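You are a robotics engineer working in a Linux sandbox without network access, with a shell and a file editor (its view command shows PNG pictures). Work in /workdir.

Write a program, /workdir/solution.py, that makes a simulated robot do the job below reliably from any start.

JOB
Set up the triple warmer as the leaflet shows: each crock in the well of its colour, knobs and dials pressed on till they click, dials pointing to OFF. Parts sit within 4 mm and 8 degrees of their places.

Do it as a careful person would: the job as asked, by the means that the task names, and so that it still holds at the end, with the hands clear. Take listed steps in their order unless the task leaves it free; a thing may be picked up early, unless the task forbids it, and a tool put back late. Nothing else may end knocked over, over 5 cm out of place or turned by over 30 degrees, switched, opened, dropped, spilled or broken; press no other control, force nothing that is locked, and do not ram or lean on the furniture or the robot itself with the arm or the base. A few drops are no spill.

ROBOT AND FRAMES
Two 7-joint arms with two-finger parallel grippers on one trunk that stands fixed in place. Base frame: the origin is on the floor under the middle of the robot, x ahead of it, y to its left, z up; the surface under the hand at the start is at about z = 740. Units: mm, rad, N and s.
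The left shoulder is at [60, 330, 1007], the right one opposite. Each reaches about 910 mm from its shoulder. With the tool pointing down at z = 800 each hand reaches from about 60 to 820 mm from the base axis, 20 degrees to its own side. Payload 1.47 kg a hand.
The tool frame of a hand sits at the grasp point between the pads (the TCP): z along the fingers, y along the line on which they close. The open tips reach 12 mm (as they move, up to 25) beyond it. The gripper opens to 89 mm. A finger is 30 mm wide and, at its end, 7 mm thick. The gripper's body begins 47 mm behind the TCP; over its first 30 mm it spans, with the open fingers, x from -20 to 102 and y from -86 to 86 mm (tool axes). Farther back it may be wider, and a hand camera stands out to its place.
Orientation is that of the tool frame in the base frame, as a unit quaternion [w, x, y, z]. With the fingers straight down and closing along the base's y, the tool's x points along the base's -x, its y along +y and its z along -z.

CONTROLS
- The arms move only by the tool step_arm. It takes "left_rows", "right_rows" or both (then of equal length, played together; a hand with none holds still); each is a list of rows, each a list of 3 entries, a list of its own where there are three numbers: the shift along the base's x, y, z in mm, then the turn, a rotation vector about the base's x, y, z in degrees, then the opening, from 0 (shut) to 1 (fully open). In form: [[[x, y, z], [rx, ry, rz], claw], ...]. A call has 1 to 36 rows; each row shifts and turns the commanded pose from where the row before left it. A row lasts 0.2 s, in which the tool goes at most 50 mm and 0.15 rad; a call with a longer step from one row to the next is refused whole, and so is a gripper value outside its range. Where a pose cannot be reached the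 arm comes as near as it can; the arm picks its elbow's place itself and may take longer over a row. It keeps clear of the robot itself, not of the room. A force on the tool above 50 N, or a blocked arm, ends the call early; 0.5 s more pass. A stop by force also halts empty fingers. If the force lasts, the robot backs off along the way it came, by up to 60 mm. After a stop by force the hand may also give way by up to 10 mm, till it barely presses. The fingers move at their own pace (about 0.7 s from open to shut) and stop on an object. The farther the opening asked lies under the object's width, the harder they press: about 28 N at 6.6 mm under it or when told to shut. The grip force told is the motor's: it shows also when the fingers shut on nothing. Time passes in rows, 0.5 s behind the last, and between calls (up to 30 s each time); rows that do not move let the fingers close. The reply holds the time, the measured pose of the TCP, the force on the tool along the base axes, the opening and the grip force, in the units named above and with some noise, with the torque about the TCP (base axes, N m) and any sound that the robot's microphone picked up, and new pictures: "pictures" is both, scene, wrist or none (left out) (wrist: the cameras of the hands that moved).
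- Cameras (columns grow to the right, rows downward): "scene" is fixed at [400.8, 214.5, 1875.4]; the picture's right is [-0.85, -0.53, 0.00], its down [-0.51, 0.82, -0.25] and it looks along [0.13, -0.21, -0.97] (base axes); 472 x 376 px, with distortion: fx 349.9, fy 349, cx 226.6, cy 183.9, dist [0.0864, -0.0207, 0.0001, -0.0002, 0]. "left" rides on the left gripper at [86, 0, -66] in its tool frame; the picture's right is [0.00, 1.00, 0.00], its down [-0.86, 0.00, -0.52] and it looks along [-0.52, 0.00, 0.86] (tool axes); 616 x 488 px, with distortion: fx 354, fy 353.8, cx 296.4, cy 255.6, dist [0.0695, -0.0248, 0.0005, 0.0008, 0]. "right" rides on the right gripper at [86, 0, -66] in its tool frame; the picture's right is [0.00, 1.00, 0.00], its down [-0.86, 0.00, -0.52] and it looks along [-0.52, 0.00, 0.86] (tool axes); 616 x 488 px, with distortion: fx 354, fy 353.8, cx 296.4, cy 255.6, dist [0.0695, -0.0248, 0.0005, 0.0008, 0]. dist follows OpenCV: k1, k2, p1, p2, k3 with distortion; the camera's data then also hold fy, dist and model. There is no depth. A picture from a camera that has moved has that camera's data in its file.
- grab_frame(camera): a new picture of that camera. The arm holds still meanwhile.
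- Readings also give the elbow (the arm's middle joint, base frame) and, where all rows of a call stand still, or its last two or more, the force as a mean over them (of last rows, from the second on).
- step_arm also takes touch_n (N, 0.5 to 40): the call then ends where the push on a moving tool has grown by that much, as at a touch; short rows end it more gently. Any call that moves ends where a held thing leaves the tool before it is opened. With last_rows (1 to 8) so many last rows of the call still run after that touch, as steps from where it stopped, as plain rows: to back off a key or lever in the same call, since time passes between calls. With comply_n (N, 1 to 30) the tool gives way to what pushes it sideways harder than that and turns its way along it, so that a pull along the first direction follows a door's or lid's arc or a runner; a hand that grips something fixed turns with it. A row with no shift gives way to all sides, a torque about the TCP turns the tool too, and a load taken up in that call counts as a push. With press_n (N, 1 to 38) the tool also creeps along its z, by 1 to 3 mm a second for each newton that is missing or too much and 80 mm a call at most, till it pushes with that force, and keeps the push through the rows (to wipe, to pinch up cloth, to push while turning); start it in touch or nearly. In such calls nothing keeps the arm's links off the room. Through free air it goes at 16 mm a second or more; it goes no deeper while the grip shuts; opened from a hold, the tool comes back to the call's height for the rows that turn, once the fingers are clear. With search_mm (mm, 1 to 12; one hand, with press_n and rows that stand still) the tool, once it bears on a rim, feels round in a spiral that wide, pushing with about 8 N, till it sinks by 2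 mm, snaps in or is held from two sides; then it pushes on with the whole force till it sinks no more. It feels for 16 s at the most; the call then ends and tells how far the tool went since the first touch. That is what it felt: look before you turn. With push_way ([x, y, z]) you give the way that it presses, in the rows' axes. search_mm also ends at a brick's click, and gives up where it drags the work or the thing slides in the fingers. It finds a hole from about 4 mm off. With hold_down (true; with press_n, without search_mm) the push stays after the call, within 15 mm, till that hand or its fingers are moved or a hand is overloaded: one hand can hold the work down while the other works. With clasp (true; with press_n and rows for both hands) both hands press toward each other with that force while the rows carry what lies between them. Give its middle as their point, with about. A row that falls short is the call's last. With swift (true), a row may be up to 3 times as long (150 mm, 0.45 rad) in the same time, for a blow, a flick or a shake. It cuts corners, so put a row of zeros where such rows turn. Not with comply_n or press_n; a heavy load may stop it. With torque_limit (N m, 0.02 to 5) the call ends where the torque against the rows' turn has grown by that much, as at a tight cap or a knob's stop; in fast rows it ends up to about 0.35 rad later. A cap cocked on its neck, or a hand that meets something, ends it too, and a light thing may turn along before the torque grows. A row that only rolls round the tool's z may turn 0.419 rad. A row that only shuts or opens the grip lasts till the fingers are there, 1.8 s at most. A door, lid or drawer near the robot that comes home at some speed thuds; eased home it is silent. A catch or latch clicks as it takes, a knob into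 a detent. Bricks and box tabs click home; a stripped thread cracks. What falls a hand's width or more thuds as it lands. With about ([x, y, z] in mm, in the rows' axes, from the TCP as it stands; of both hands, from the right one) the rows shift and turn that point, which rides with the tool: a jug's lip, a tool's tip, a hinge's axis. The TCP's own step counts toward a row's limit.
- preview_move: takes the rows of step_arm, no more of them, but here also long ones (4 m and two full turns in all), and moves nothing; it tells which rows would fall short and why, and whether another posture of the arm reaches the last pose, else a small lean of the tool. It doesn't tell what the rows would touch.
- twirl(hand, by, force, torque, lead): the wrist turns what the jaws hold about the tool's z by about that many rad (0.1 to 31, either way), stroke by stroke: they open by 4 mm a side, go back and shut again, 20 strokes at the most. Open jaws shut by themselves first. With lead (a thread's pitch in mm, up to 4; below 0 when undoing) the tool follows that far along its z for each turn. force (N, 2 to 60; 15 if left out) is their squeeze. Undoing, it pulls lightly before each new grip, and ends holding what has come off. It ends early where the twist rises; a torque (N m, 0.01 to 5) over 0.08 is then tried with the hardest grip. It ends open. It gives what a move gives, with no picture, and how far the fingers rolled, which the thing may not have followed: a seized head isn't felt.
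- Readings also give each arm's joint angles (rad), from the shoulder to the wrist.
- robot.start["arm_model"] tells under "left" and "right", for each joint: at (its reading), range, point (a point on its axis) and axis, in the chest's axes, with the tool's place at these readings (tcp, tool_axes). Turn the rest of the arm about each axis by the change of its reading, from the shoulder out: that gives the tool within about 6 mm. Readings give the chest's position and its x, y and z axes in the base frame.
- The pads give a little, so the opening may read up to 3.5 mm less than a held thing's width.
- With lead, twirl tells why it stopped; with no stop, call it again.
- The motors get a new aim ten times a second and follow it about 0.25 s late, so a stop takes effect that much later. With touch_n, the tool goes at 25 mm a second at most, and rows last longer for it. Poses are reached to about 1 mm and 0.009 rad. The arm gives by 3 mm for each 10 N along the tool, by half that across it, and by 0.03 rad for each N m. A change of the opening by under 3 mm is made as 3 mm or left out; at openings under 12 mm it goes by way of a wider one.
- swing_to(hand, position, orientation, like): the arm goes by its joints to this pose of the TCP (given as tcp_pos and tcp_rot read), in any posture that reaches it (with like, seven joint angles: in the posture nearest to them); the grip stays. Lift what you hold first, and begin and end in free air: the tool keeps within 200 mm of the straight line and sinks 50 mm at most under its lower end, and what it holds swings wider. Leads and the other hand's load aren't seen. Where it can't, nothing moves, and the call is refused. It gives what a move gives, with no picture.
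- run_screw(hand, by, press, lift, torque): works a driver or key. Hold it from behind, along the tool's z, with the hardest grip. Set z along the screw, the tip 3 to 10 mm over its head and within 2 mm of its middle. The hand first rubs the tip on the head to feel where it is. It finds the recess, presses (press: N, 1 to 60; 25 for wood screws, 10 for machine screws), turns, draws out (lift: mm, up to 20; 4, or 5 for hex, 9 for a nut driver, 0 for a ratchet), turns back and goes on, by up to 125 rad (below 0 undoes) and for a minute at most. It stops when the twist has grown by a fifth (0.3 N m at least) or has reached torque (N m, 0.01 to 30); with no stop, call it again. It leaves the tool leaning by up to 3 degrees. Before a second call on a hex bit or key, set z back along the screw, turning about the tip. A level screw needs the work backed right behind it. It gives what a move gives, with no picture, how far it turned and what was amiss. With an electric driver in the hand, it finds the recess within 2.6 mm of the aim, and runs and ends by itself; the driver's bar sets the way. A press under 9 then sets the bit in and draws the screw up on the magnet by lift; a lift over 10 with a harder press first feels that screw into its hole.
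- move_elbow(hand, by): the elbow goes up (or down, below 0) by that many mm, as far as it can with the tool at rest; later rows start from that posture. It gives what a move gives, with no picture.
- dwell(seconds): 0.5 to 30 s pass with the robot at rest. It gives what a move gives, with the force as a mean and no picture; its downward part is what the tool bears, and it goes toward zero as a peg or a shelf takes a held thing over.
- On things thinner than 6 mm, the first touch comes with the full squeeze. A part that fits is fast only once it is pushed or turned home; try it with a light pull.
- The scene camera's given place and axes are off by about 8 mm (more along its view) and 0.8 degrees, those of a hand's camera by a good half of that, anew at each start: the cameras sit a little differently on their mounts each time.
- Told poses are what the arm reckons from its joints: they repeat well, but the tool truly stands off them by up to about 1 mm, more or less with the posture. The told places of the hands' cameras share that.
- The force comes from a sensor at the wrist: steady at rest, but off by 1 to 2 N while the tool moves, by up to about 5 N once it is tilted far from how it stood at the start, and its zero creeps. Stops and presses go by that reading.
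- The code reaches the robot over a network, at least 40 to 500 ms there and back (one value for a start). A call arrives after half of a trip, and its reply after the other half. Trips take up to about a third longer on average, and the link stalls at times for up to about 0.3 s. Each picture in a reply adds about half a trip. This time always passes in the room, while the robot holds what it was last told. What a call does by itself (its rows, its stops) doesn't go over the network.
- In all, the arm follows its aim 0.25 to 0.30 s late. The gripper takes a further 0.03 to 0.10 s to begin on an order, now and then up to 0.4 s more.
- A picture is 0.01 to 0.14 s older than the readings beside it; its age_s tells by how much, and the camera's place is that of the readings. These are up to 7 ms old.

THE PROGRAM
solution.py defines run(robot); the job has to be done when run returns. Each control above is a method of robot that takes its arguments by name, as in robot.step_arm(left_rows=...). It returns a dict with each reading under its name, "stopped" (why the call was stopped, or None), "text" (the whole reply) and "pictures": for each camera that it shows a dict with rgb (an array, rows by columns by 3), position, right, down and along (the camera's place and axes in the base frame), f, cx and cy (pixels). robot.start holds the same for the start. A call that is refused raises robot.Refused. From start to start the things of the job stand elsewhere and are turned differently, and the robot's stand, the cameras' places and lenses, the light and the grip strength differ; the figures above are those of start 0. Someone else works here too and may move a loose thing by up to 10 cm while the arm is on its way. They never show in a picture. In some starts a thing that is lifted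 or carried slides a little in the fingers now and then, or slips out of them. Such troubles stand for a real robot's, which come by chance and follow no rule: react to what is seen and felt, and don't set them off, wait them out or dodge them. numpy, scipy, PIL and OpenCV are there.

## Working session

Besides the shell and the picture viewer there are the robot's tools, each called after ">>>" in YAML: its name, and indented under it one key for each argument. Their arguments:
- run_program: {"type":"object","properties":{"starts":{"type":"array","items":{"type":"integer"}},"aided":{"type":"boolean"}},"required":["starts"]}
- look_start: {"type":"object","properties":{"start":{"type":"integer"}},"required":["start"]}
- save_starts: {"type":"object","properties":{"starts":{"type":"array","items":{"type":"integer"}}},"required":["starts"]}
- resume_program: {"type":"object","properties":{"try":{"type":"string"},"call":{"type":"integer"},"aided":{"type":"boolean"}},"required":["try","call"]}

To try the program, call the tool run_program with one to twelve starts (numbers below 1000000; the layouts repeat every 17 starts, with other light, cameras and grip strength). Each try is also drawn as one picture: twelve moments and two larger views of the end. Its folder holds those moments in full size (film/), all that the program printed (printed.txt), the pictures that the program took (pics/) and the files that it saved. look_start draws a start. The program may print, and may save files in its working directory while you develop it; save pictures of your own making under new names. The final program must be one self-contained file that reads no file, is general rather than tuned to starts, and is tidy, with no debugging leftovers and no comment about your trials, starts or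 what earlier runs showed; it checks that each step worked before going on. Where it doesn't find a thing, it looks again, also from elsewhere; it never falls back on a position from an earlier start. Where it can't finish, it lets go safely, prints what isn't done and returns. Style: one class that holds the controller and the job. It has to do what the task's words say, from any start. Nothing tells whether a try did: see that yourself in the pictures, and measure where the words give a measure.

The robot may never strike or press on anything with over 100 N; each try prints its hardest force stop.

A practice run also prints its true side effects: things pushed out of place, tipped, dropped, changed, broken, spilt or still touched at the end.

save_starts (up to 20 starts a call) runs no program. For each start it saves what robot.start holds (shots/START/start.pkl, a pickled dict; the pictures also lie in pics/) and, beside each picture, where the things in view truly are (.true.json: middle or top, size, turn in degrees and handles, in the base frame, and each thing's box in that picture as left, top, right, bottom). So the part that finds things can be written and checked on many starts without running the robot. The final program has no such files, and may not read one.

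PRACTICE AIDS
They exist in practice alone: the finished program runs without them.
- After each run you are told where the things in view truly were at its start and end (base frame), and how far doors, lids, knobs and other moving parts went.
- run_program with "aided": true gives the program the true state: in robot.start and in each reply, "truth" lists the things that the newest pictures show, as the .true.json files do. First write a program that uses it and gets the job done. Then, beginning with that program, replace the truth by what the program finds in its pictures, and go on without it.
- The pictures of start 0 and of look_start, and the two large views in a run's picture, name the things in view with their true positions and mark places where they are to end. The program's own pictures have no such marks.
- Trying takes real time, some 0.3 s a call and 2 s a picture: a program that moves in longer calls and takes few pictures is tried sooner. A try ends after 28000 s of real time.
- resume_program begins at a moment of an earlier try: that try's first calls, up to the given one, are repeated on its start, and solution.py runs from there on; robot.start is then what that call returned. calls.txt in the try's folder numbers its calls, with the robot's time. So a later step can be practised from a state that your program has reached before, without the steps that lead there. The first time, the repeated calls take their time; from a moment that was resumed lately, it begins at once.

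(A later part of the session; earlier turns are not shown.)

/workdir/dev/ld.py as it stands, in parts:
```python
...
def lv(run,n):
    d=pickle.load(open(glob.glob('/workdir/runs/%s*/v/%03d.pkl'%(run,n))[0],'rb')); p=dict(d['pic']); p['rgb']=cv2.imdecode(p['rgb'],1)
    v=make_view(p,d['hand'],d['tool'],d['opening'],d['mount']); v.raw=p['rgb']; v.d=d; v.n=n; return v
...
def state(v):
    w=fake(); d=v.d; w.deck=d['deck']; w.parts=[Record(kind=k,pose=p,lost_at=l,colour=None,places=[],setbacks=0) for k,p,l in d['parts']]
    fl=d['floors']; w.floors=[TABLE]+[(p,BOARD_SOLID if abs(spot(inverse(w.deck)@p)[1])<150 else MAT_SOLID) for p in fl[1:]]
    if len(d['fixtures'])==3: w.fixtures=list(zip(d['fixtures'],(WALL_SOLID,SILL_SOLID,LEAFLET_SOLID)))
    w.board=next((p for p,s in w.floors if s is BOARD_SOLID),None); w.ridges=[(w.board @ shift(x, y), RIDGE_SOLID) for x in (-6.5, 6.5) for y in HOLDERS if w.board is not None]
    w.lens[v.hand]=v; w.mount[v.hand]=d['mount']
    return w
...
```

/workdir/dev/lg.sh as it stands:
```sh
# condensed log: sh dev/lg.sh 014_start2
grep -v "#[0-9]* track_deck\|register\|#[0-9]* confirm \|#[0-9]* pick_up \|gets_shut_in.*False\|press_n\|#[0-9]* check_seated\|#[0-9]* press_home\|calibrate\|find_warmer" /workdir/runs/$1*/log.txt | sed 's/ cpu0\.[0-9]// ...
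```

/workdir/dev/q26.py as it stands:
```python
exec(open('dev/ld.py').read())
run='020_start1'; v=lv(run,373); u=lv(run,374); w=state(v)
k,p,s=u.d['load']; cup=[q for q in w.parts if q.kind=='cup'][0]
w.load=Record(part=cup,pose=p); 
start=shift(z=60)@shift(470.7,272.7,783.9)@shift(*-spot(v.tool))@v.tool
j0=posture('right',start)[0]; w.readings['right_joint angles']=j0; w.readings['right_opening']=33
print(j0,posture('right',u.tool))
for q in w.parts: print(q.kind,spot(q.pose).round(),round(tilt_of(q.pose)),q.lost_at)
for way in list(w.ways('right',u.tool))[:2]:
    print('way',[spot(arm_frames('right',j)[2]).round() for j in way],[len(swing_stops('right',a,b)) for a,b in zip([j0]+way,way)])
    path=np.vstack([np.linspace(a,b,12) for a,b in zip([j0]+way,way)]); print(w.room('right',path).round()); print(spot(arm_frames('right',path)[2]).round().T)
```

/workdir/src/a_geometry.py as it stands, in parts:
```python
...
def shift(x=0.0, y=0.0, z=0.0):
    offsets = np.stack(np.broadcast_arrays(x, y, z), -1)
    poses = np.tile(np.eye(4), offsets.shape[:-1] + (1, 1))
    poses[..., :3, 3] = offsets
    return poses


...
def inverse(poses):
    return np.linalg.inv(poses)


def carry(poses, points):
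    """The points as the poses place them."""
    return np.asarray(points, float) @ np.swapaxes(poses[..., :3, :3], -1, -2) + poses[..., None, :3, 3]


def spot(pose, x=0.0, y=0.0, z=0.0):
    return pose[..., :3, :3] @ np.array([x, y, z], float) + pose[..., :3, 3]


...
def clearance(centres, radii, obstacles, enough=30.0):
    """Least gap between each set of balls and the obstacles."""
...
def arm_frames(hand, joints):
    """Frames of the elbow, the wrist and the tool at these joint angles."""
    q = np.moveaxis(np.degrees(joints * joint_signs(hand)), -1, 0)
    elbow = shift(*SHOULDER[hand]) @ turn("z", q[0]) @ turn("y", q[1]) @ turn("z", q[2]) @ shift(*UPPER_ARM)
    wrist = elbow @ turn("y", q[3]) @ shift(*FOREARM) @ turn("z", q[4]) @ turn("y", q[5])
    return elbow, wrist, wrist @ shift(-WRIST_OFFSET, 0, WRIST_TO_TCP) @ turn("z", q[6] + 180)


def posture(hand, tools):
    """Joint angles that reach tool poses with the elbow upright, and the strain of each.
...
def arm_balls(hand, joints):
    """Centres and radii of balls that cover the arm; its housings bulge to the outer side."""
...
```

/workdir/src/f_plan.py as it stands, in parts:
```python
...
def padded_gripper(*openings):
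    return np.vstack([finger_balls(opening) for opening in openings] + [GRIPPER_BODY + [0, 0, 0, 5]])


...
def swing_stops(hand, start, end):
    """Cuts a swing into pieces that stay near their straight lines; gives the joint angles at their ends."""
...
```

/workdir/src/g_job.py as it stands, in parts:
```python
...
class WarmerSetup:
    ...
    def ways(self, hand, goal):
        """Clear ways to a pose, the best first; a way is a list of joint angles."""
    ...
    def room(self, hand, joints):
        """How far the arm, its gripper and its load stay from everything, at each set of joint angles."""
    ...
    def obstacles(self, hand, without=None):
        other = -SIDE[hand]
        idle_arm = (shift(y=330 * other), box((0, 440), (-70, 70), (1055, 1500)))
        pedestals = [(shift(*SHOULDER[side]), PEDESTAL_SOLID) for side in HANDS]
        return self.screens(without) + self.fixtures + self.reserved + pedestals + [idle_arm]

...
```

```bash
cd /workdir; sh dev/lg.sh 020_start1 190 | grep -v "see_load\|sits_in\| T4 \|taps" | awk '{print}' | sed -n 1,400p | grep -n "" | sed -n 60,260p | cut -c1-200
```

```text
60:#283 locate rest<417.0 -61.0 809.3 t89.7 h41> -> True  cpu1.8
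61:#283 plan_seating rest<417.0 -61.0 809.3 t89.7 h41> green rest ->  
62:#283 plan_relay rest<417.0 -61.0 809.3 t89.7 h41> ->  
63:#289 locate rest<686.4 -568.8 741.1 t89.2 h170> -> True 
64:#289 plan_seating rest<686.4 -568.8 741.1 t89.2 h170> green rest ->  
65:#289 plan_relay rest<686.4 -568.8 741.1 t89.2 h170> ->  
66:#294 locate dial<310.3 240.5 750.3 t0.0 h118> -> True 
67:#294 plan_seating dial<310.3 240.5 750.3 t0.0 h118> green dial -> move(right c1.6 lean10 w31 sp14 pick<308.5 243.7 780.7 t170.0 h118> put<436.5 -123.4 838.9 t170.0 h90>) 
68:DROP #305 dial f 0.05 from [310.5 239.7 750.3] at [310.  241.3 839.6] end [360.9 181.7 859. ]
69:FELL dial c [340. 191. 749.] tilt 0 yaw -74.0 ftz [740.0, 758.0] deck [-166.  198.  -60.] dist 23 [111, 112, 113, 114, 115]
70:   truth match dial<340.8 192.1 740.9 t1.4 h0> s0.78
71:#322 locate dial<341.0 192.1 740.5 t0.2 h106> -> True 
72:#322 find_again dial<341.0 192.1 740.5 t0.2 h106> ->   cpu4.1
73:#326 locate dial<541.3 293.5 750.6 t0.2 h-169> -> True 
74:#326 plan_seating dial<541.3 293.5 750.6 t0.2 h-169> green dial -> move(left c1.0 lean0 w31 sp14 pick<541.4 293.5 780.0 t179.8 h26> put<436.5 -127.1 838.0 t180.0 h-75>) 
75:DROP #336 dial f 0.00 from [541.5 293.6 750.6] at [541.7 292.4 839.5] end [541.9 292.4 839.7]
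76:FELL dial c [541. 292. 759.] tilt 0 yaw 17.0 ftz [750.0, 768.0] deck [ 35. 299. -50.] dist 1 [122, 123, 124, 125, 126]
77:   truth match dial<540.8 292.8 750.7 t4.4 h0> s0.78
78:#352 locate dial<541.3 292.3 750.6 t0.1 h-163> -> True 
79:#352 find_again dial<541.3 292.3 750.6 t0.1 h-163> ->   cpu2.8
80:#356 locate dial<381.5 472.5 740.7 t0.1 h-36> -> True 
81:#356 plan_seating dial<381.5 472.5 740.7 t0.1 h-36> green dial -> move(left c1.9 lean-20 w31 sp14 pick<381.8 472.2 773.2 t160.1 h-51> put<436.6 -126.7 841.1 t160.0 h75>) 
82:   #365 {} <429.8 412.2 943.3 t159.9 h-51> F [-0.5 -0.4  0.5] op 42.5  ['heard: thud']
83:DROP #366 dial f 0.18 from [381.7 472.5 740.6] at [384.1 475.2 937.7] end [429.8 412.2 943.3]
84:FELL dial c [430. 409. 759.] tilt 0 yaw 134.0 ftz [750.0, 768.0] deck [-76. 416. -50.] dist 3 [133, 134, 135, 136, 137]
85:   truth match dial<430.4 409.9 750.6 t1.7 h-0> s0.79
86:#385 locate dial<430.6 409.9 750.7 t0.1 h-46> -> True 
87:#385 find_again dial<430.6 409.9 750.7 t0.1 h-46> ->   cpu3.7
88:#390 locate dial<341.1 192.0 740.5 t0.1 h106> -> True 
89:#390 plan_seating dial<341.1 192.0 740.5 t0.1 h106> green dial -> move(right c1.9 lean0 w31 sp14 pick<341.2 185.0 772.0 t179.9 h91> put<434.7 -133.8 840.0 t180.0 h75>) 
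90:   #414 T3 <428.4 -135.6 853.3 t171.8 h46> F [ 0.1 -0.8  0.6] op 0.0 stop5
91:#422 locate dial<541.2 292.4 750.4 t0.1 h-163> -> True 
92:#422 plan_seating dial<541.2 292.4 750.4 t0.1 h-163> cream dial -> move(left c1.0 lean0 w31 sp14 pick<541.2 292.4 779.9 t179.9 h2> put<436.0 -8.5 835.7 t180.0 h-105>) 
93:   #462 T3 <429.5 -14.3 853.5 t172.0 h45> F [-0.5 -0.8  1. ] op 0.0 stop6
94:#472 locate dial<430.5 409.9 751.0 t0.1 h-47> -> True 
95:#472 plan_seating dial<430.5 409.9 751.0 t0.1 h-47> red dial -> move(left c1.2 lean0 w31 sp14 pick<430.6 409.9 780.4 t179.9 h-92> put<436.9 112.0 837.7 t180.0 h45>) 
96:   #495 T3 <429.2 105.5 853.3 t172.2 h45> F [-0.8 -0.6  1. ] op 0.0 stop6
97:#503 locate crock<317.0 351.1 750.0 t0.0 h1> -> True 
98:#503 plan_seating crock<317.0 351.1 750.0 t0.0 h1> green crock -> move(left c0.7 lean0 w16 sp14 pick<360.5 351.5 830.3 t180.0 h91> put<481.2 -148.8 843.0 t180.0 h-60>) 
99:DROP #513 crock f 0.64 from [316.7 351.2 750.5] at [521.4  68.1 972.2] end [518.3 -25.1 961.2]
100:FELL crock c [519. -16. 831.] tilt 45 yaw -66.0 ftz [761.0, 900.0] deck [13. -9. 22.] dist 9 [170, 171, 172, 173, 174]
101:   truth match None
102:   truth fit crock<516.2 9.8 803.0 t44.9 h-79> s0.75
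103:#531 locate crock<516.9 10.9 804.3 t45.0 h-74> -> True  cpu2.2
104:#531 find_again crock<516.9 10.9 804.3 t45.0 h-74> ->   cpu6.8
105:#537 locate crock<517.0 11.1 804.5 t45.1 h-74> -> True  cpu2.3
106:#537 plan_seating crock<517.0 11.1 804.5 t45.1 h-74> green crock ->  
107:#537 plan_relay crock<517.0 11.1 804.5 t45.1 h-74> -> move(right c3.2 lean0 w16 sp14 pick<565.9 -37.7 858.0 t134.9 h-84> put<508.6 -568.8 815.8 t180.0 h-120>) 
108:   #543 T5 <566.2 -39.3 879.2 t134.9 h-83> F [ 0.2 -1.   0.2] op 29.9 stop8
109:!! pick_up the fingers met something on the way to the crock
110:#551 locate crock<517.4 10.2 803.6 t43.4 h-78> -> True  cpu2.4
111:#551 plan_seating crock<517.4 10.2 803.6 t43.4 h-78> green crock ->  
112:#551 plan_relay crock<517.4 10.2 803.6 t43.4 h-78> -> move(right c3.1 lean0 w16 sp14 pick<565.9 -37.3 858.7 t136.6 h-84> put<508.6 -568.8 815.8 t180.0 h-120>) 
113:   #556 T5 <565.9 -37.9 881.0 t136.9 h-84> F [ 0.  -0.1  0. ] op 29.9 stop8
114:!! pick_up the fingers met something on the way to the crock
115:#564 locate crock<517.1 10.2 803.4 t43.1 h-78> -> True  cpu2.1
116:#564 plan_seating crock<517.1 10.2 803.4 t43.1 h-78> green crock ->  
117:#564 plan_relay crock<517.1 10.2 803.4 t43.1 h-78> -> move(right c3.1 lean0 w16 sp14 pick<565.9 -36.7 858.7 t136.9 h-84> put<508.6 -568.8 815.8 t180.0 h-120>) 
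118:   #569 T5 <566.5 -37.2 880.8 t136.9 h-83> F [ 0.4 -0.4  0.4] op 29.9 stop8
119:!! pick_up the fingers met something on the way to the crock
120:#576 locate crock<601.0 409.4 750.3 t0.0 h-1> -> True 
121:#576 plan_seating crock<601.0 409.4 750.3 t0.0 h-1> cream crock ->   cpu1.0
122:#576 plan_relay crock<601.0 409.4 750.3 t0.0 h-1> -> move(left c2.3 lean0 w16 sp14 pick<600.6 365.9 826.1 t180.0 h-1> put<594.4 353.0 825.8 t180.0 h90>) 
123:DROP #587 crock f 1.00 from [601.3 409.6 750.7] at [595.2 352.9 885.7] end [595.1 353.  885.4]
124:!! set_down dropped crock
125:FELL crock c [564. 364. 787.] tilt 0 yaw -84.0 ftz [750.0, 825.0] deck [ 58. 371. -22.] dist 33 [193, 194, 195, 196, 197]
126:   truth match crock<564.4 364.3 750.5 t0.1 h0> s0.75
127:#605 locate crock<564.6 364.1 750.2 t0.0 h-2> -> True 
128:#605 find_again crock<564.6 364.1 750.2 t0.0 h-2> ->   cpu4.0
129:#611 locate crock<564.7 364.1 750.4 t0.0 h-0> -> True 
130:#611 plan_seating crock<564.7 364.1 750.4 t0.0 h-0> cream crock ->   cpu1.2
131:#611 plan_relay crock<564.7 364.1 750.4 t0.0 h-0> -> move(left c2.3 lean0 w16 sp14 pick<602.2 342.1 826.2 t180.0 h60> put<594.4 353.0 825.8 t180.0 h90>) 
132:   #622 T3 <594.2 352.2 825.8 t178.1 h90> F [-0.5 -0.9 -1.2] op 13.6 stop8
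133:#624 set_down <594.4 353.0 825.8 t180.0 h90> ->   cpu1.1
134:#629 locate crock<551.3 353.3 750.3 t0.0 h30> -> True 
135:#629 plan_seating crock<551.3 353.3 750.3 t0.0 h30> cream crock ->   cpu1.1
136:#629 plan_relay crock<551.3 353.3 750.3 t0.0 h30> -> move(left c2.3 lean0 w16 sp14 pick<594.8 353.0 826.1 t180.0 h90> put<470.9 469.5 815.8 t180.0 h0>) 
137:   #640 T3 <471.6 469.6 815.6 t178.5 h1> F [-0.7 -0.6 -1.6] op 13.3 stop8
138:#642 set_down <470.9 469.5 815.8 t180.0 h0> ->   cpu1.3
139:#647 locate crock<471.9 513.4 740.5 t0.0 h-4> -> True 
140:#647 plan_seating crock<471.9 513.4 740.5 t0.0 h-4> cream crock ->   cpu1.0
141:#647 plan_relay crock<471.9 513.4 740.5 t0.0 h-4> -> move(left c2.6 lean-10 w16 sp14 pick<449.2 476.2 816.1 t170.0 h-34> put<390.9 474.3 815.6 t170.0 h-30>) 
142:   #659 T3 <390.3 472.8 815.9 t169.2 h-29> F [-0.3 -0.7 -1.6] op 13.9 stop8
143:#661 set_down <390.9 474.3 815.6 t170.0 h-30> ->   cpu1.0
144:#667 locate crock<411.8 513.2 740.7 t0.0 h-4> -> True 
145:#667 plan_seating crock<411.8 513.2 740.7 t0.0 h-4> cream crock ->  
146:#667 plan_relay crock<411.8 513.2 740.7 t0.0 h-4> -> move(left c2.6 lean-10 w16 sp14 pick<389.4 475.8 816.3 t170.0 h-34> put<510.9 474.3 815.6 t170.0 h-30>) 
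147:   #679 T3 <510.5 473.0 815.5 t169.4 h-31> F [-0.6 -0.9 -1.6] op 14.3 stop8
148:#681 set_down <510.9 474.3 815.6 t170.0 h-30> ->   cpu1.3
149:#687 locate crock<531.0 512.3 740.3 t0.0 h-4> -> True 
150:#687 plan_seating crock<531.0 512.3 740.3 t0.0 h-4> cream crock ->  
151:#687 plan_relay crock<531.0 512.3 740.3 t0.0 h-4> -> move(left c3.1 lean-10 w16 sp14 pick<508.6 475.0 816.0 t170.0 h-34> put<570.9 474.3 815.6 t170.0 h-30>) 
152:   #699 T3 <571.4 473.8 816.4 t169.6 h-30> F [-0.4 -0.7 -1.2] op 13.9 stop8
153:#701 set_down <570.9 474.3 815.6 t170.0 h-30> ->   cpu1.0
154:#708 locate crock<591.4 512.7 740.1 t0.0 h-4> -> True 
155:#708 plan_seating crock<591.4 512.7 740.1 t0.0 h-4> cream crock ->  
156:#708 plan_relay crock<591.4 512.7 740.1 t0.0 h-4> -> move(left c3.1 lean-10 w16 sp14 pick<568.6 475.6 815.7 t170.0 h-34> put<352.9 469.5 815.6 t170.0 h0>) 
157:   #721 T3 <350.2 468.8 815.5 t169.8 h-0> F [-0.7 -1.1 -1.5] op 13.6 stop8
158:#723 set_down <352.9 469.5 815.6 t170.0 h0> ->   cpu1.2
159:#730 locate crock<350.3 513.5 740.2 t0.0 h-6> -> True 
160:#730 plan_seating crock<350.3 513.5 740.2 t0.0 h-6> cream crock ->  
161:#730 plan_relay crock<350.3 513.5 740.2 t0.0 h-6> -> move(left c3.8 lean-10 w16 sp14 pick<347.9 470.0 815.8 t170.0 h-6> put<630.9 474.3 815.6 t170.0 h-30>) 
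162:   #742 T3 <630.2 472.4 815.5 t170.1 h-27> F [-0.3 -0.7 -1.3] op 13.9 stop8
163:#744 set_down <630.9 474.3 815.6 t170.0 h-30> ->   cpu1.4
164:#750 locate crock<651.1 512.3 740.4 t0.0 h-34> -> True 
165:#750 plan_seating crock<651.1 512.3 740.4 t0.0 h-34> cream crock ->  
166:#750 plan_relay crock<651.1 512.3 740.4 t0.0 h-34> -> move(left c4.5 lean-10 w16 sp14 pick<628.5 475.0 816.0 t170.0 h-34> put<372.9 309.5 825.6 t170.0 h0>) 
167:   #763 T3 <372.3 308.7 825.6 t169.6 h2> F [-0.6 -1.  -1.9] op 13.9 stop8
168:#765 set_down <372.9 309.5 825.6 t170.0 h0> ->   cpu1.4
169:#770 locate crock<370.8 353.2 750.4 t0.0 h-0> -> True 
170:#770 plan_seating crock<370.8 353.2 750.4 t0.0 h-0> cream crock ->   cpu1.3
171:#770 plan_relay crock<370.8 353.2 750.4 t0.0 h-0> -> move(right c10.3 lean40 w16 sp14 pick<338.2 322.4 826.9 t140.0 h120> put<514.4 -536.6 816.5 t140.0 h-90>) 
172:!! pick_up the right arm found no way
173:#776 locate crock<370.7 353.2 750.2 t0.0 h0> -> True 
174:#776 plan_seating crock<370.7 353.2 750.2 t0.0 h0> cream crock ->   cpu1.4
175:#776 plan_relay crock<370.7 353.2 750.2 t0.0 h0> -> move(right c10.3 lean40 w16 sp14 pick<338.3 322.3 826.7 t140.0 h120> put<514.4 -536.6 816.5 t140.0 h-90>) 
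176:!! pick_up the right arm found no way
177:#782 locate crock<370.5 353.2 749.9 t0.0 h-2> -> True 
178:#782 plan_seating crock<370.5 353.2 749.9 t0.0 h-2> cream crock ->   cpu1.5
179:#782 plan_relay crock<370.5 353.2 749.9 t0.0 h-2> -> move(right c10.3 lean40 w16 sp14 pick<337.2 323.4 826.4 t140.0 h118> put<514.4 -536.6 816.5 t140.0 h-90>) 
180:!! pick_up the right arm found no way
181:#788 locate crock<454.7 270.9 750.1 t0.0 h2> -> True 
182:#788 plan_seating crock<454.7 270.9 750.1 t0.0 h2> red crock -> move(left c0.2 lean0 w16 sp14 pick<497.0 261.0 830.4 t180.0 h77> put<540.7 75.3 843.0 t180.0 h30>) 
183:DROP #797 crock f 0.00 from [454.6 270.8 750.4] at [497.7 260.9 921.3] end [497.6 260.9 921. ]
184:FELL crock c [473. 267. 787.] tilt 0 yaw -92.0 ftz [750.0, 825.0] deck [-33. 274. -22.] dist 25 [242, 243, 244, 245, 246]
185:   truth match crock<473.2 267.3 750.5 t0.1 h0> s0.85
186:#813 locate crock<473.4 267.1 750.3 t0.0 h-0> -> True 
187:#813 find_again crock<473.4 267.1 750.3 t0.0 h-0> ->   cpu4.9
188:#817 locate crock<473.0 267.2 750.1 t0.0 h2> -> True 
189:#817 plan_seating crock<473.0 267.2 750.1 t0.0 h2> red crock -> move(left c0.2 lean0 w16 sp14 pick<515.4 257.5 830.3 t180.0 h77> put<540.7 75.3 843.0 t180.0 h30>) 
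190:#840 locate lid<490.9 -277.1 749.3 t0.0 h0> -> True 
191:#840 plan_seating lid<490.9 -277.1 749.3 t0.0 h0> red lid -> move(right c0.7 lean-10 w13 sp14 pick<494.1 -278.0 791.3 t170.0 h-15> put<520.0 109.5 872.9 t170.0 h-62>) 
192:   #849 {} <519.6 -276.2 1034.6 t175.5 h-15> F [0.6 0.2 0.1] op 24.8  ['heard: thud']
193:DROP #850 lid f 0.22 from [ 491.3 -277.3  749.4] at [ 518.1 -275.6  953.5] end [ 519.6 -276.2 1034.6]
194:FELL lid c [ 522. -272.  764.] tilt 0 yaw -84.0 ftz [750.0, 778.0] deck [  16. -265.  -45.] dist 5 [259, 260, 261, 262, 263]
195:   truth match lid<522.6 -272.7 749.3 t0.2 h-0> s0.78
196:#866 locate lid<522.2 -272.7 749.1 t0.0 h-0> -> True 
197:#866 find_again lid<522.2 -272.7 749.1 t0.0 h-0> ->   cpu4.5
198:#870 locate lid<606.0 -387.4 749.5 t0.0 h0> -> True 
199:#870 plan_seating lid<606.0 -387.4 749.5 t0.0 h0> red lid -> move(right c0.6 lean0 w13 sp14 pick<606.0 -387.4 791.7 t180.0 h0> put<518.5 112.4 873.2 t180.0 h133>) 
200:   #879 {} <519.8 114.1 953.4 t179.9 h130> F [0.2 0.  0.3] op 24.8  ['heard: thud']
201:DROP #880 lid f 0.89 from [ 606.2 -387.2  749.5] at [ 528.3  101.8 1016.2] end [519.8 114.1 953.4]
202:FELL lid c [522. 111. 848.] tilt 8 yaw 17.0 ftz [825.0, 870.0] deck [ 16. 118.  39.] dist 4 [270, 271, 272, 273, 274]
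203:   truth match lid<522.9 110.5 834.0 t4.3 h0> s0.70
204:#898 locate lid<524.4 110.6 834.6 t7.6 h0> -> True  cpu5.5
205:#898 find_again lid<524.4 110.6 834.6 t7.6 h0> ->   cpu13.8
206:#902 locate lid<524.3 110.5 833.8 t7.8 h0> -> True  cpu3.4
207:#902 plan_seating lid<524.3 110.5 833.8 t7.8 h0> red lid -> move(left c0.6 lean-10 w13 sp14 pick<522.0 111.5 875.8 t177.7 h-15> put<520.2 115.2 872.9 t170.0 h58>) 
208:#924 locate knob<379.8 -245.7 748.4 t0.6 h0> -> False 
209:FELL knob c [ 347. -248.  763.] tilt 0 yaw -36.0 ftz [750.0, 777.0] deck [-158. -241.  -46.] dist 33 [286, 287, 288, 289, 290]
210:   truth match knob<347.8 -248.3 748.3 t0.4 h180> s0.75
211:#940 locate knob<348.0 -248.1 748.7 t0.0 h180> -> True 
212:#940 find_again knob<348.0 -248.1 748.7 t0.0 h180> ->   cpu3.8
213:#944 locate knob<378.8 -298.1 748.4 t0.0 h0> -> True 
214:#944 plan_seating knob<378.8 -298.1 748.4 t0.0 h0> red knob -> move(right c0.2 lean-10 w30 sp14 pick<380.8 -298.0 782.2 t170.0 h0> put<519.6 111.4 878.6 t170.1 h-62>) 
215:   #954 {} <465.8 -199.3 970.1 t171.2 h-6> F [-0.1  0.5  0.6] op 42.2  ['heard: thud, thud']
216:DROP #955 knob f 0.31 from [ 378.9 -298.2  748.5] at [ 411.6 -269.5  959.3] end [ 465.8 -199.3  970.1]
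217:FELL knob c [ 687. -175.  753.] tilt 180 yaw 92.0 ftz [740.0, 767.0] deck [ 182. -168.  -56.] dist 223 [297, 298, 299, 300, 301]
218:   truth match knob<686.8 -175.6 766.4 t176.0 h180> s0.73
219:#972 locate knob<686.7 -174.8 767.0 t176.3 h-180> -> True 
220:#972 find_again knob<686.7 -174.8 767.0 t176.3 h-180> ->   cpu2.5
221:#976 locate knob<554.8 -482.3 738.4 t0.0 h-0> -> True 
222:#976 plan_seating knob<554.8 -482.3 738.4 t0.0 h-0> red knob -> move(right c0.2 lean10 w30 sp14 pick<555.3 -480.3 772.2 t170.0 h-105> put<517.6 111.5 878.6 t170.1 h58>) 
223:   #986 {} <608.5 -339.4 947.4 t171.3 h-88> F [0.3 0.5 0.9] op 42.2  ['heard: thud']
224:DROP #987 knob f 0.27 from [ 555.2 -482.7  738.4] at [ 581.3 -426.9  948.9] end [ 608.5 -339.4  947.4]
225:FELL knob c [ 793. -254.  754.] tilt 180 yaw 64.0 ftz [740.0, 767.0] deck [ 288. -247.  -55.] dist 203 [308, 309, 310, 311, 312]
226:   truth match knob<792.5 -254.5 766.5 t175.9 h180> s0.76
227:#1005 locate knob<792.2 -254.6 767.1 t176.4 h180> -> True  cpu1.0
228:#1005 find_again knob<792.2 -254.6 767.1 t176.4 h180> ->   cpu2.4
229:#1013 locate knob<686.5 -174.8 766.8 t175.4 h-180> -> True  cpu1.0
230:#1013 plan_seating knob<686.5 -174.8 766.8 t175.4 h-180> red knob ->  
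231:#1013 plan_relay knob<686.5 -174.8 766.8 t175.4 h-180> -> move(right c4.0 lean-150 w21 sp14 pick<685.9 -183.5 778.1 t153.2 h92> put<546.9 -416.7 788.6 t142.0 h-30>)  cpu1.9
232:#1026 set_down <546.9 -416.7 788.6 t142.0 h-30> ->  
233:#1031 locate knob<347.7 -248.2 748.3 t0.0 h180> -> True 
234:#1031 plan_seating knob<347.7 -248.2 748.3 t0.0 h180> red knob -> move(left c0.3 lean10 w30 sp14 pick<348.3 -246.3 782.1 t170.0 h-105> put<517.2 111.8 878.6 t170.1 h43>) 
235:DROP #1042 knob f 0.71 from [ 348.3 -247.3  748.3] at [493.  -17.9 924.9] end [512.3  62.1 946.7]
236:FELL knob c [394.  85. 754.] tilt 78 yaw 148.0 ftz [731.0, 776.0] deck [-112.   92.  -55.] dist 120 [324, 325, 326, 327, 328]
237:   truth match knob<391.1 72.9 751.7 t75.1 h80> s0.52
238:#1058 locate knob<391.6 72.3 751.4 t76.3 h80> -> True 
239:#1058 find_again knob<391.6 72.3 751.4 t76.3 h80> ->   cpu5.0
240:#1067 locate knob<792.2 -254.4 766.8 t176.6 h180> -> True  cpu1.1
241:#1067 plan_seating knob<792.2 -254.4 766.8 t176.6 h180> red knob ->  
242:#1067 plan_relay knob<792.2 -254.4 766.8 t176.6 h180> -> move(right c4.7 lean-140 w21 sp14 pick<784.9 -266.0 776.7 t137.8 h62> put<505.4 -555.8 782.1 t152.0 h-30>)  cpu1.2
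243:#1081 set_down <505.4 -555.8 782.1 t152.0 h-30> ->  
244:#1088 locate knob<516.8 -395.3 776.6 t177.0 h-180> -> True 
245:#1088 plan_seating knob<516.8 -395.3 776.6 t177.0 h-180> red knob ->  
246:#1088 plan_relay knob<516.8 -395.3 776.6 t177.0 h-180> -> move(right c4.9 lean150 w21 sp14 pick<512.9 -409.8 784.7 t153.0 h-105> put<510.5 299.3 793.1 t142.0 h90>)  cpu1.4
247:#1102 set_down <510.5 299.3 793.1 t142.0 h90> ->  
248:#1109 locate knob<514.4 285.2 761.6 t76.8 h99> -> True 
249:#1109 plan_seating knob<514.4 285.2 761.6 t76.8 h99> red knob ->  
250:#1109 plan_relay knob<514.4 285.2 761.6 t76.8 h99> -> move(left c2.2 lean-30 w30 sp14 pick<511.1 313.8 782.7 t133.2 h-84> put<497.5 460.6 772.8 t150.0 h-60>) 
251:   #1121 T3 <498.2 459.1 773.4 t150.5 h-59> F [-1.2 -1.4  0.4] op 29.6 stop8
252:#1123 set_down <497.5 460.6 772.8 t150.0 h-60> ->  
253:#1129 locate knob<491.1 473.1 739.7 t0.0 h121> -> True 
254:#1129 plan_seating knob<491.1 473.1 739.7 t0.0 h121> red knob -> move(left c0.3 lean-20 w30 sp14 pick<493.9 470.3 773.0 t160.0 h-44> put<516.6 109.8 878.1 t160.1 h-122>) 
255:   #1151 T3 <526.9 116.7 898.6 t172.0 h28> F [-1.1 -1.3  0.9] op 0.0 stop6
256:#1164 locate cup<439.7 -216.8 766.6 t94.9 h-29> -> True 
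257:#1164 plan_seating cup<439.7 -216.8 766.6 t94.9 h-29> cup ->  
258:#1164 plan_relay cup<439.7 -216.8 766.6 t94.9 h-29> -> move(left c1.8 lean-90 w34 sp14 pick<384.9 -203.8 780.1 t175.1 h-13> put<486.6 312.7 787.0 t180.0 h0>)  cpu1.9
259:#1179 set_down <486.6 312.7 787.0 t180.0 h0> ->  
260:#1186 locate cup<541.5 314.1 767.3 t89.7 h-104> -> True 
```

```bash
cd /workdir; python dev/q26.py 2>&1 | head -60
```

```text
[ 1.09  0.89  0.    1.19 -0.61  0.91  1.45] (array([ 0.18,  0.61,  0.  ,  1.64, -0.65,  1.58, -0.64]), array(0.))
crock [518. 113. 763.] 0 None
crock [516.   9. 802.] 43 None
crock [371. 353. 750.] 0 None
lid [517. 113. 831.] 0 None
lid [ 522. -273.  749.] 0 None
lid [ 396. -452.  749.] 12 None
rest [ 686. -569.  741.] 89 None
rest [ 538. -110.  811.] 91 None
rest [417. -61. 809.] 90 None
dial [ 436. -127.  809.] 0 None
dial [436. 113. 809.] 0 None
dial [436.  -7. 809.] 0 None
knob [ 502. -554.  766.] 112 None
cup [521. 272. 767.] 91 None
knob [518. 113. 845.] 0 None
knob [392.  72. 751.] 76 None
way [array([ 538., -396.,  950.]), array([ 538., -396.,  863.])] [1, 1]
[-48. -31.  -3.   0.  23.  17.  20.  40.  40.  40.  40.  40.  40.  40.  40.  40.  40.  40.  40.  40.  40.  40.  40.  40.]
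[[ 471.  515.  552.  581.  601.  614.  619.  616.  605.  589.  566.  538.  538.  539.  539.  540.  540.  540.  540.  540.  540.  539.  539.  538.]
 [ 273.  214.  152.   88.   22.  -45. -110. -174. -235. -293. -347. -396. -396. -396. -396. -396. -396. -396. -396. -396. -396. -396. -396. -396.]
 [ 844.  849.  854.  861.  869.  878.  887.  898.  910.  922.  936.  950.  950.  942.  934.  926.  919.  911.  903.  895.  887.  879.  871.  863.]]
way [array([ 538., -396., 1020.]), array([ 538., -396.,  863.])] [1, 1]
[-48. -31.  -0.  14.  28.  40.  40.  40.  40.  40.  40.  40.  40.  40.  40.  40.  40.  40.  40.  40.  40.  40.  40.  40.]
[[ 471.  517.  555.  585.  606.  619.  624.  620.  610.  592.  568.  538.  538.  540.  542.  543.  544.  545.  545.  544.  543.  542.  540.  538.]
 [ 273.  215.  153.   88.   22.  -45. -111. -175. -237. -294. -348. -396. -396. -396. -396. -396. -396. -396. -396. -396. -396. -396. -396. -396.]
 [ 844.  856.  869.  882.  897.  913.  929.  946.  963.  982. 1001. 1020. 1020. 1006.  992.  978.  963.  949.  935.  920.  906.  892.  878.  863.]]
```

```bash
cd /workdir; sh dev/lg.sh 020_start1 220 | grep -v "sits_in\| T4 \|taps" | tail -42; sh dev/lg.sh 020_start1 190 | grep -v "see_load\|sits_in\| T4 \|taps" | sed -n 1,59p | cut -c1-170
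```

```text
   #1241 T3 <538.5 -393.7 801.7 t127.3 h60> F [0.4 1.  0.8] op 32.6 stop8
#1243 set_down <537.7 -394.9 804.0 t128.0 h60> ->  
#1248 locate cup<533.0 -403.3 749.1 t0.0 h-1> -> True 
#1248 plan_seating cup<533.0 -403.3 749.1 t0.0 h-1> cup -> move(right c0.2 lean0 w34 sp14 pick<533.0 -403.3 808.3 t180.0 h-1> put<443.0 -67.3 843.2 t180.0 h30>) 
#1257 see_load view378 ->  held [ -0.4  -0.5 -58.7] lean 0.6 roll 0.2 spin -0.4
!! track_deck the warmer isn't where it was
#1259 see_load view379 ->  held [ -0.3  -0.7 -59.1] lean 0.2 roll 0.5 spin -0.4
   #1261 T3 <533.3 -403.0 808.4 t179.5 h-1> F [0.3 1.1 0.6] op 32.6 stop8
#1263 set_down <533.0 -403.3 808.3 t180.0 h-1> ->  
#1263 put_back  ->  
#1270 find_deck_again  ->   cpu1.8
#1274 locate cup<533.1 -403.0 749.3 t0.0 h-1> -> True 
#1274 plan_seating cup<533.1 -403.0 749.3 t0.0 h-1> cup -> move(right c0.1 lean0 w34 sp14 pick<533.1 -403.0 808.5 t180.0 h-1> put<435.4 -106.7 841.0 t180.0 h73>) 
#1283 see_load view386 ->  held [  0.6   0.3 -59.8] lean -0.3 roll -0.4 spin 0.1
#1285 see_load view387 ->  held [ -0.2  -0.  -59.1] lean -0.2 roll -0.5 spin 0.1
!! track_deck the warmer isn't where it was
#1288 see_load view388 ->  held [  0.1   0.3 -59.3] lean -0.3 roll -0.4 spin 0.1
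   #1290 T3 <533.7 -402.4 808.6 t179.4 h-1> F [0.9 1.1 0.6] op 32.6 stop7
#1292 set_down <533.1 -403.0 808.5 t180.0 h-1> ->  
#1292 put_back  ->  
#1299 find_deck_again  ->   cpu2.0
#1303 locate cup<533.1 -402.3 749.2 t0.0 h-1> -> True 
#1303 plan_seating cup<533.1 -402.3 749.2 t0.0 h-1> cup -> move(right c0.1 lean0 w34 sp14 pick<533.1 -402.3 808.4 t180.0 h-91> put<435.4 -106.9 841.1 t180.0 h73>) 
#1312 see_load view395 ->  held [  0.4  -0.3 -59.4] lean 0.1 roll 0.1 spin 90.0
#1314 see_load view396 ->  held [  0.7  -0.7 -59.5] lean 0.1 roll 0.1 spin 90.0
!! track_deck the warmer isn't where it was
#1317 see_load view397 ->  held [  0.1   0.5 -59.1] lean 0.2 roll -0.2 spin 90.0
   #1319 T3 <533.4 -402.0 808.7 t179.9 h-91> F [ 0.6  1.1 -0.1] op 32.6 stop8
#1321 set_down <533.1 -402.3 808.4 t180.0 h-91> ->  
#1321 put_back  ->  
#1328 find_deck_again  ->   cpu1.9
#1332 locate cup<533.8 -402.3 749.2 t0.0 h-2> -> True 
#1332 plan_seating cup<533.8 -402.3 749.2 t0.0 h-2> cup -> move(right c0.1 lean0 w34 sp14 pick<533.8 -402.3 808.4 t180.0 h-92> put<435.1 -106.9 841.1 t180.0 h73>) 
#1341 see_load view404 ->  held [  0.5  -0.7 -59.9] lean -0.1 roll -0.1 spin 90.0
#1343 see_load view405 ->  held [  0.7  -0.6 -59.7] lean -0.0 roll -0.1 spin 90.0
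!! track_deck the warmer isn't where it was
#1346 see_load view406 ->  held [ -0.3   1.  -60. ] lean 0.1 roll -0.6 spin 90.0
   #1348 T3 <533.2 -402.2 809.3 t179.6 h-91> F [0.2 1.4 0.4] op 32.6 stop8
#1350 set_down <533.8 -402.3 808.4 t180.0 h-92> ->  
#1350 put_back  ->  
#1357 find_deck_again  ->   cpu2.0
cpu 230.895028203
#72 locate rest<335.6 -53.1 749.3 t0.0 h-180> -> True 
#72 plan_seating rest<335.6 -53.1 749.3 t0.0 h-180> green rest -> move(right c0.1 lean0 w54 sp14 pick<335.6 -53.1 830.0 t180.0 h0> put<586.5 -127.2 869.3 t180.0 h-0>) 
DROP #82 rest f 0.22 from [335.4 -53.6 749.2] at [367.6 -53.  906.1] end [447.3 -62.8 922.1]
FELL rest c [459. -63. 811.] tilt 90 yaw -93.0 ftz [808.0, 814.0] deck [-47. -56.   2.] dist 12 [30, 31, 32, 33, 34]
   truth match rest<417.1 -61.0 811.3 t91.2 h164> s0.69
#98 locate rest<417.0 -61.1 809.5 t89.8 h6> -> True  cpu1.9
#98 find_again rest<417.0 -61.1 809.5 t89.8 h6> ->   cpu4.9
#104 locate rest<417.1 -61.0 809.3 t89.8 h12> -> True  cpu1.6
#104 plan_seating rest<417.1 -61.0 809.3 t89.8 h12> green rest ->  
#104 plan_relay rest<417.1 -61.0 809.3 t89.8 h12> ->  
#108 locate cup<368.1 -132.2 749.3 t0.0 h0> -> True 
#108 plan_relay cup<368.1 -132.2 749.3 t0.0 h0> -> move(right c0.4 lean-10 w34 sp14 pick<369.8 -131.3 808.3 t170.0 h30> put<472.6 -547.1 799.0 t170.0 h0>) 
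   #118 {} <471.6 -286.8 915.8 t170.5 h22> F [-0.3  0.   0.3] op 45.6  ['heard: thud']
DROP #119 cup f 0.41 from [ 368.5 -132.2  749.3] at [ 439.2 -215.7  930.9] end [ 471.6 -286.8  915.8]
!! set_down dropped cup
FELL cup c [ 410. -210.  765.] tilt 96 yaw 52.0 ftz [741.0, 789.0] deck [ -95. -203.  -44.] dist 98 [44, 45, 46, 47, 48]
   truth match cup<380.6 -201.6 761.5 t85.3 h-22> s0.66
#135 locate cup<440.6 -218.3 767.4 t96.0 h-25> -> True 
#135 find_again cup<440.6 -218.3 767.4 t96.0 h-25> ->   cpu3.7
#141 locate rest<416.9 -61.0 809.5 t89.6 h44> -> True  cpu1.6
#141 plan_seating rest<416.9 -61.0 809.5 t89.6 h44> green rest ->  
#141 plan_relay rest<416.9 -61.0 809.5 t89.6 h44> ->  
#146 locate rest<335.5 32.6 749.5 t0.0 h180> -> True 
#146 plan_seating rest<335.5 32.6 749.5 t0.0 h180> green rest -> move(right c0.0 lean0 w54 sp14 pick<335.5 32.6 830.2 t180.0 h-0> put<586.5 -127.2 869.3 t180.0 h-0>) 
DROP #158 rest f 0.77 from [335.4  31.8 749.4] at [510.7 -51.5 944.9] end [ 570.4 -108.6  938.7]
FELL rest c [ 579. -122.  811.] tilt 90 yaw -106.0 ftz [808.0, 814.0] deck [  73. -115.    2.] dist 16 [58, 59, 60, 61, 62]
   truth match rest<539.0 -110.2 810.7 t90.9 h157> s0.66
#174 locate rest<538.6 -111.2 809.1 t89.1 h32> -> True  cpu1.6
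#174 find_again rest<538.6 -111.2 809.1 t89.1 h32> ->   cpu4.4
#180 locate rest<538.5 -110.4 809.4 t89.4 h-47> -> True  cpu1.5
#180 plan_seating rest<538.5 -110.4 809.4 t89.4 h-47> green rest ->  
#180 plan_relay rest<538.5 -110.4 809.4 t89.4 h-47> ->  
#186 locate rest<538.3 -111.0 809.8 t90.0 h77> -> True  cpu1.6
#186 plan_seating rest<538.3 -111.0 809.8 t90.0 h77> green rest ->  
#186 plan_relay rest<538.3 -111.0 809.8 t90.0 h77> ->  
#191 locate rest<335.8 118.0 750.0 t0.0 h1> -> True 
#191 plan_seating rest<335.8 118.0 750.0 t0.0 h1> green rest -> move(right c0.0 lean0 w54 sp14 pick<335.8 118.0 830.8 t180.0 h1> put<586.5 -127.2 869.3 t180.0 h-0>) 
DROP #203 rest f 0.75 from [335.8 116.6 750. ] at [513.2 -16.8 941.6] end [562.9 -86.1 938.8]
FELL rest c [584. -60. 811.] tilt 90 yaw -92.0 ftz [808.0, 814.0] deck [ 78. -53.   2.] dist 34 [75, 76, 77, 78, 79]
   truth match rest<542.1 -58.6 809.2 t89.2 h36> s0.73
#219 locate rest<541.9 -58.9 809.3 t89.5 h47> -> True  cpu1.6
#219 find_again rest<541.9 -58.9 809.3 t89.5 h47> ->   cpu4.5
#225 locate rest<541.7 -58.7 809.0 t89.2 h33> -> True  cpu1.9
#225 plan_seating rest<541.7 -58.7 809.0 t89.2 h33> green rest ->  
#225 plan_relay rest<541.7 -58.7 809.0 t89.2 h33> -> move(right c5.4 lean70 w54 sp14 pick<607.4 -61.4 834.0 t160.8 h-2> put<458.8 -567.7 769.1 t160.0 h-120>) 
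#238 set_down <458.8 -567.7 769.1 t160.0 h-120> ->  
#245 locate rest<491.8 -511.1 741.7 t89.4 h-99> -> True 
#245 plan_seating rest<491.8 -511.1 741.7 t89.4 h-99> green rest ->  
#245 plan_relay rest<491.8 -511.1 741.7 t89.4 h-99> -> move(right c4.4 lean-90 w54 sp14 pick<448.4 -584.9 763.1 t179.4 h60> put<613.0 -525.4 765.6 t180.0 h-30>) 
#258 set_down <613.0 -525.4 765.6 t180.0 h-30> ->  
#265 locate rest<686.2 -568.6 741.7 t90.1 h-111> -> True 
#265 plan_seating rest<686.2 -568.6 741.7 t90.1 h-111> green rest ->  
#265 plan_relay rest<686.2 -568.6 741.7 t90.1 h-111> ->  
#271 locate rest<686.4 -568.6 741.5 t89.8 h-133> -> True 
#271 plan_seating rest<686.4 -568.6 741.5 t89.8 h-133> green rest ->  
#271 plan_relay rest<686.4 -568.6 741.5 t89.8 h-133> ->  
#277 locate rest<538.0 -110.3 810.8 t90.7 h151> -> True  cpu1.8
#277 plan_seating rest<538.0 -110.3 810.8 t90.7 h151> green rest ->  
#277 plan_relay rest<538.0 -110.3 810.8 t90.7 h151> ->  
```

```bash
cd /workdir; grep -n "cup" runs/020_start1/log.txt | sed -n 8,30p | cut -c1-260; ls runs/020_start1/s | tail -22 | tr '\n' ' '
```

```text
39:FELL cup c [ 410. -210.  765.] tilt 96 yaw 52.0 ftz [741.0, 789.0] deck [ -95. -203.  -44.] dist 98 [44, 45, 46, 47, 48]
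40:   truth match cup<380.6 -201.6 761.5 t85.3 h-22> s0.66
41:218 #135 locate cup<440.6 -218.3 767.4 t96.0 h-25> -> True  cpu0.7
42:218 #135 find_again cup<440.6 -218.3 767.4 t96.0 h-25> ->   cpu3.7
447:1804 #1164 locate cup<439.7 -216.8 766.6 t94.9 h-29> -> True  cpu0.8
448:1804 #1164 plan_seating cup<439.7 -216.8 766.6 t94.9 h-29> cup ->   cpu0.0
449:1804 #1164 plan_relay cup<439.7 -216.8 766.6 t94.9 h-29> -> move(left c1.8 lean-90 w34 sp14 pick<384.9 -203.8 780.1 t175.1 h-13> put<486.6 312.7 787.0 t180.0 h0>)  cpu1.9
450:1815 #1168 confirm cup<440.0 -216.2 766.7 t94.9 h-30> view358 ->   cpu0.0
451:1822 #1172 pick_up cup<440.0 -216.2 766.7 t94.9 h-30> move(left c1.8 lean-90 w34 sp14 pick<384.9 -203.8 780.1 t175.1 h-13> put<486.6 312.7 787.0 t180.0 h0>) ->   cpu0.4
454:1843 #1186 locate cup<541.5 314.1 767.3 t89.7 h-104> -> True  cpu0.6
455:1843 #1186 plan_seating cup<541.5 314.1 767.3 t89.7 h-104> cup ->   cpu0.0
456:1843 #1186 plan_relay cup<541.5 314.1 767.3 t89.7 h-104> -> move(left c0.3 lean-100 w34 sp14 pick<496.3 314.2 783.1 t169.7 h-0> put<496.3 392.7 784.3 t170.0 h0>)  cpu1.6
457:1849 #1189 confirm cup<541.4 314.2 767.4 t89.6 h-105> view363 ->   cpu0.0
458:1855 #1193 pick_up cup<541.4 314.2 767.4 t89.6 h-105> move(left c0.3 lean-100 w34 sp14 pick<496.3 314.2 783.1 t169.7 h-0> put<496.3 392.7 784.3 t170.0 h0>) ->   cpu0.1
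461:1874 #1206 locate cup<540.3 393.3 767.2 t89.9 h-166> -> True  cpu0.7
462:1874 #1206 plan_seating cup<540.3 393.3 767.2 t89.9 h-166> cup ->   cpu0.0
463:1874 #1206 plan_relay cup<540.3 393.3 767.2 t89.9 h-166> -> move(left c0.3 lean-100 w34 sp14 pick<495.0 393.4 782.8 t169.9 h-0> put<476.3 272.7 784.3 t170.0 h0>)  cpu1.5
464:1880 #1209 confirm cup<540.5 393.4 767.3 t89.9 h-170> view368 ->   cpu0.0
465:1887 #1213 pick_up cup<540.5 393.4 767.3 t89.9 h-170> move(left c0.3 lean-100 w34 sp14 pick<495.0 393.4 782.8 t169.9 h-0> put<476.3 272.7 784.3 t170.0 h0>) ->   cpu0.1
468:1906 #1226 locate cup<520.7 272.0 767.3 t90.6 h10> -> True  cpu0.6
469:1906 #1226 plan_seating cup<520.7 272.0 767.3 t90.6 h10> cup ->   cpu0.0
470:1906 #1226 plan_relay cup<520.7 272.0 767.3 t90.6 h10> -> move(right c3.4 lean-60 w34 sp14 pick<470.7 272.7 783.9 t149.4 h-1> put<537.7 -394.9 804.0 t128.0 h60>)  cpu1.1
471:1921 #1232 confirm cup<521.0 271.3 767.1 t90.7 h9> view373 ->   cpu0.0
1243.pkl 1263.pkl 1292.pkl 1321.pkl 1350.pkl 1357.pkl fell0092.pkl fell0129.pkl fell0168.pkl fell0213.pkl fell0316.pkl fell0346.pkl fell0379.pkl fell0524.pkl fell0598.pkl fell0807.pkl fell0860.pkl fell0892.pkl fell0934.pkl fell0965.pkl fell0997.pkl fell1052.pkl 
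```

```bash
cd /workdir; cat > dev/q27.py <<'E'
exec(open('dev/ld.py').read())
run='020_start1'; v=lv(run,373); w=state(v)
cup=[q for q in w.parts if q.kind=='cup'][0]
print(v.tool, v.opening)
for z in (0,20,40,60):
    t=shift(470.7,272.7,783.9+z)@shift(*-spot(v.tool))@v.tool
    j,s=posture('right',t); c,r=arm_balls('right',j); balls=padded_gripper(34)
    print(z,j,s)
    for i,o in enumerate(w.obstacles('right',cup)+w.floors):
        a=clearance(c,r,[o],40.); g=clearance(carry(t,balls[:,:3]),balls[:,3],[o],40.)
        if min(a,g)<25: print('   ',i,spot(o[0]).round(),a,g)
w.load=Record(part=cup,pose=inverse(shift(470.7,272.7,783.9)@shift(*-spot(v.tool))@v.tool)@cup.pose)
u=lv(run,374)
start=shift(z=60)@shift(470.7,272.7,783.9)@shift(*-spot(v.tool))@v.tool
j0=posture('right',start)[0]; w.readings['right_joint angles']=j0; w.readings['right_opening']=33
for way in list(w.ways('right',u.tool))[:2]:
    print('way',[spot(arm_frames('right',j)[2]).round() for j in way],[len(swing_stops('right',a,b)) for a,b in zip([j0]+way,way)])
    path=np.vstack([np.linspace(a,b,12) for a,b in zip([j0]+way,way)]); print(w.room('right',path).round()); print(spot(arm_frames('right',path)[2]).round().T)
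E
python dev/q27.py; sed -n 471,480p runs/020_start1/log.txt | cut -c1-250; grep -n "^12[23][0-9]" runs/020_start1/calls.txt | cut -c1-200 | sed -n 5,22p
```

```text
[[  0.86  -0.01   0.51 471.  ]
 [ -0.01  -1.    -0.01 272.8 ]
 [  0.51   0.    -0.86 844.  ]
 [  0.     0.     0.     1.  ]] 48.3
0 [ 1.08  0.98  0.    1.19 -0.66  0.83  1.52] 0.26715058852344153
    2 [371. 353. 750.] 40.0 4.41278076171875
    29 [  0. 330.   0.] 12.258919362610413 40.0
    30 [  0.   0. 740.] 40.0 15.35952183628092
    31 [455. 321. 750.] 40.0 5.360286171823645
20 [ 1.08  0.95  0.    1.2  -0.65  0.85  1.5 ] 0.2607407136072426
    2 [371. 353. 750.] 40.0 14.749244689941406
    29 [  0. 330.   0.] -7.741075926360395 25.450534115523283
40 [ 1.09  0.92  0.    1.2  -0.63  0.88  1.47] 0.26213697796396546
    29 [  0. 330.   0.] -27.741072539339484 5.450534115523283
60 [ 1.09  0.89  0.    1.19 -0.61  0.91  1.45] 0.2713890907717872
    29 [  0. 330.   0.] -47.74107010900525 -14.549465884476717
way [array([ 538., -396.,  950.]), array([ 538., -396.,  863.])] [1, 1]
[-48. -31.  -2.   1.  24.  17.  20.  40.  40.  40.  40.  40.  40.  40.  40.  40.  40.  40.  40.  40.  40.  40.  40.  40.]
[[ 471.  515.  552.  581.  601.  614.  619.  616.  605.  589.  566.  538.  538.  539.  539.  540.  540.  540.  540.  540.  540.  539.  539.  538.]
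 [ 273.  214.  152.   88.   22.  -45. -110. -174. -235. -293. -347. -396. -396. -396. -396. -396. -396. -396. -396. -396. -396. -396. -396. -396.]
 [ 844.  849.  854.  861.  869.  878.  887.  898.  910.  922.  936.  950.  950.  942.  934.  926.  919.  911.  903.  895.  887.  879.  871.  863.]]
way [array([ 538., -396., 1020.]), array([ 538., -396.,  863.])] [1, 1]
[-48. -31.   0.  14.  29.  40.  40.  40.  40.  40.  40.  40.  40.  40.  40.  40.  40.  40.  40.  40.  40.  40.  40.  40.]
[[ 471.  517.  555.  585.  606.  619.  624.  620.  610.  592.  568.  538.  538.  540.  542.  543.  544.  545.  545.  544.  543.  542.  540.  538.]
 [ 273.  215.  153.   88.   22.  -45. -111. -175. -237. -294. -348. -396. -396. -396. -396. -396. -396. -396. -396. -396. -396. -396. -396. -396.]
 [ 844.  856.  869.  882.  897.  913.  929.  946.  963.  982. 1001. 1020. 1020. 1006.  992.  978.  963.  949.  935.  920.  906.  892.  878.  863.]]
1921 #1232 confirm cup<521.0 271.3 767.1 t90.7 h9> view373 ->   cpu0.0
1928 #1236 pick_up cup<521.0 271.3 767.1 t90.7 h9> move(right c3.4 lean-60 w34 sp14 pick<470.7 272.7 783.9 t149.4 h-1> put<537.7 -394.9 804.0 t128.0 h60>) ->   cpu0.5
1932 #1239 see_load view374 ->  held [ 33.4  -0.7 -39.9] lean -60.6 roll 0.2 spin -179.8 cpu0.0
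   #1241 step_arm {'touch_n': 3} <538.5 -393.7 801.7 t127.3 h60> F [0.4 1.  0.8] op 32.6 stopped in row 8 (right hand): the force on the tool changed 
1940 #1243 set_down <537.7 -394.9 804.0 t128.0 h60> ->   cpu0.5
1946 #1248 locate cup<533.0 -403.3 749.1 t0.0 h-1> -> True  cpu0.5
1946 #1248 plan_seating cup<533.0 -403.3 749.1 t0.0 h-1> cup -> move(right c0.2 lean0 w34 sp14 pick<533.0 -403.3 808.3 t180.0 h-1> put<443.0 -67.3 843.2 t180.0 h30>)  cpu0.3
1949 #1251 confirm cup<532.9 -403.2 749.1 t0.1 h-1> view377 ->   cpu0.0
1956 #1255 pick_up cup<532.9 -403.2 749.1 t0.1 h-1> move(right c0.2 lean0 w34 sp14 pick<533.0 -403.3 808.3 t180.0 h-1> put<443.0 -67.3 843.2 t180.0 h30>) ->   cpu0.1
1958 #1257 see_load view378 ->  held [ -0.4  -0.5 -58.7] lean 0.6 roll 0.2 spin -0.4 cpu0.0
1224:1224 1902.4 s grab_frame
1225:1225 1906.3 s swing_to
1226:1226 1906.4 s grab_frame
1227:1227 1910.2 s swing_to
1228:1228 1915.7 s swing_to
1229:1229 1917.8 s swing_to
1230:1230 1920.0 s swing_to
1231:1231 1921.2 s step_arm
1232:1232 1921.2 s grab_frame
1233:1233 1922.1 s step_arm
1234:1234 1924.9 s step_arm
1235:1235 1925.9 s step_arm
1236:1236 1927.5 s step_arm
1237:1237 1931.6 s swing_to
1238:1238 1932.5 s swing_to
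1239:1239 1932.6 s grab_frame
```

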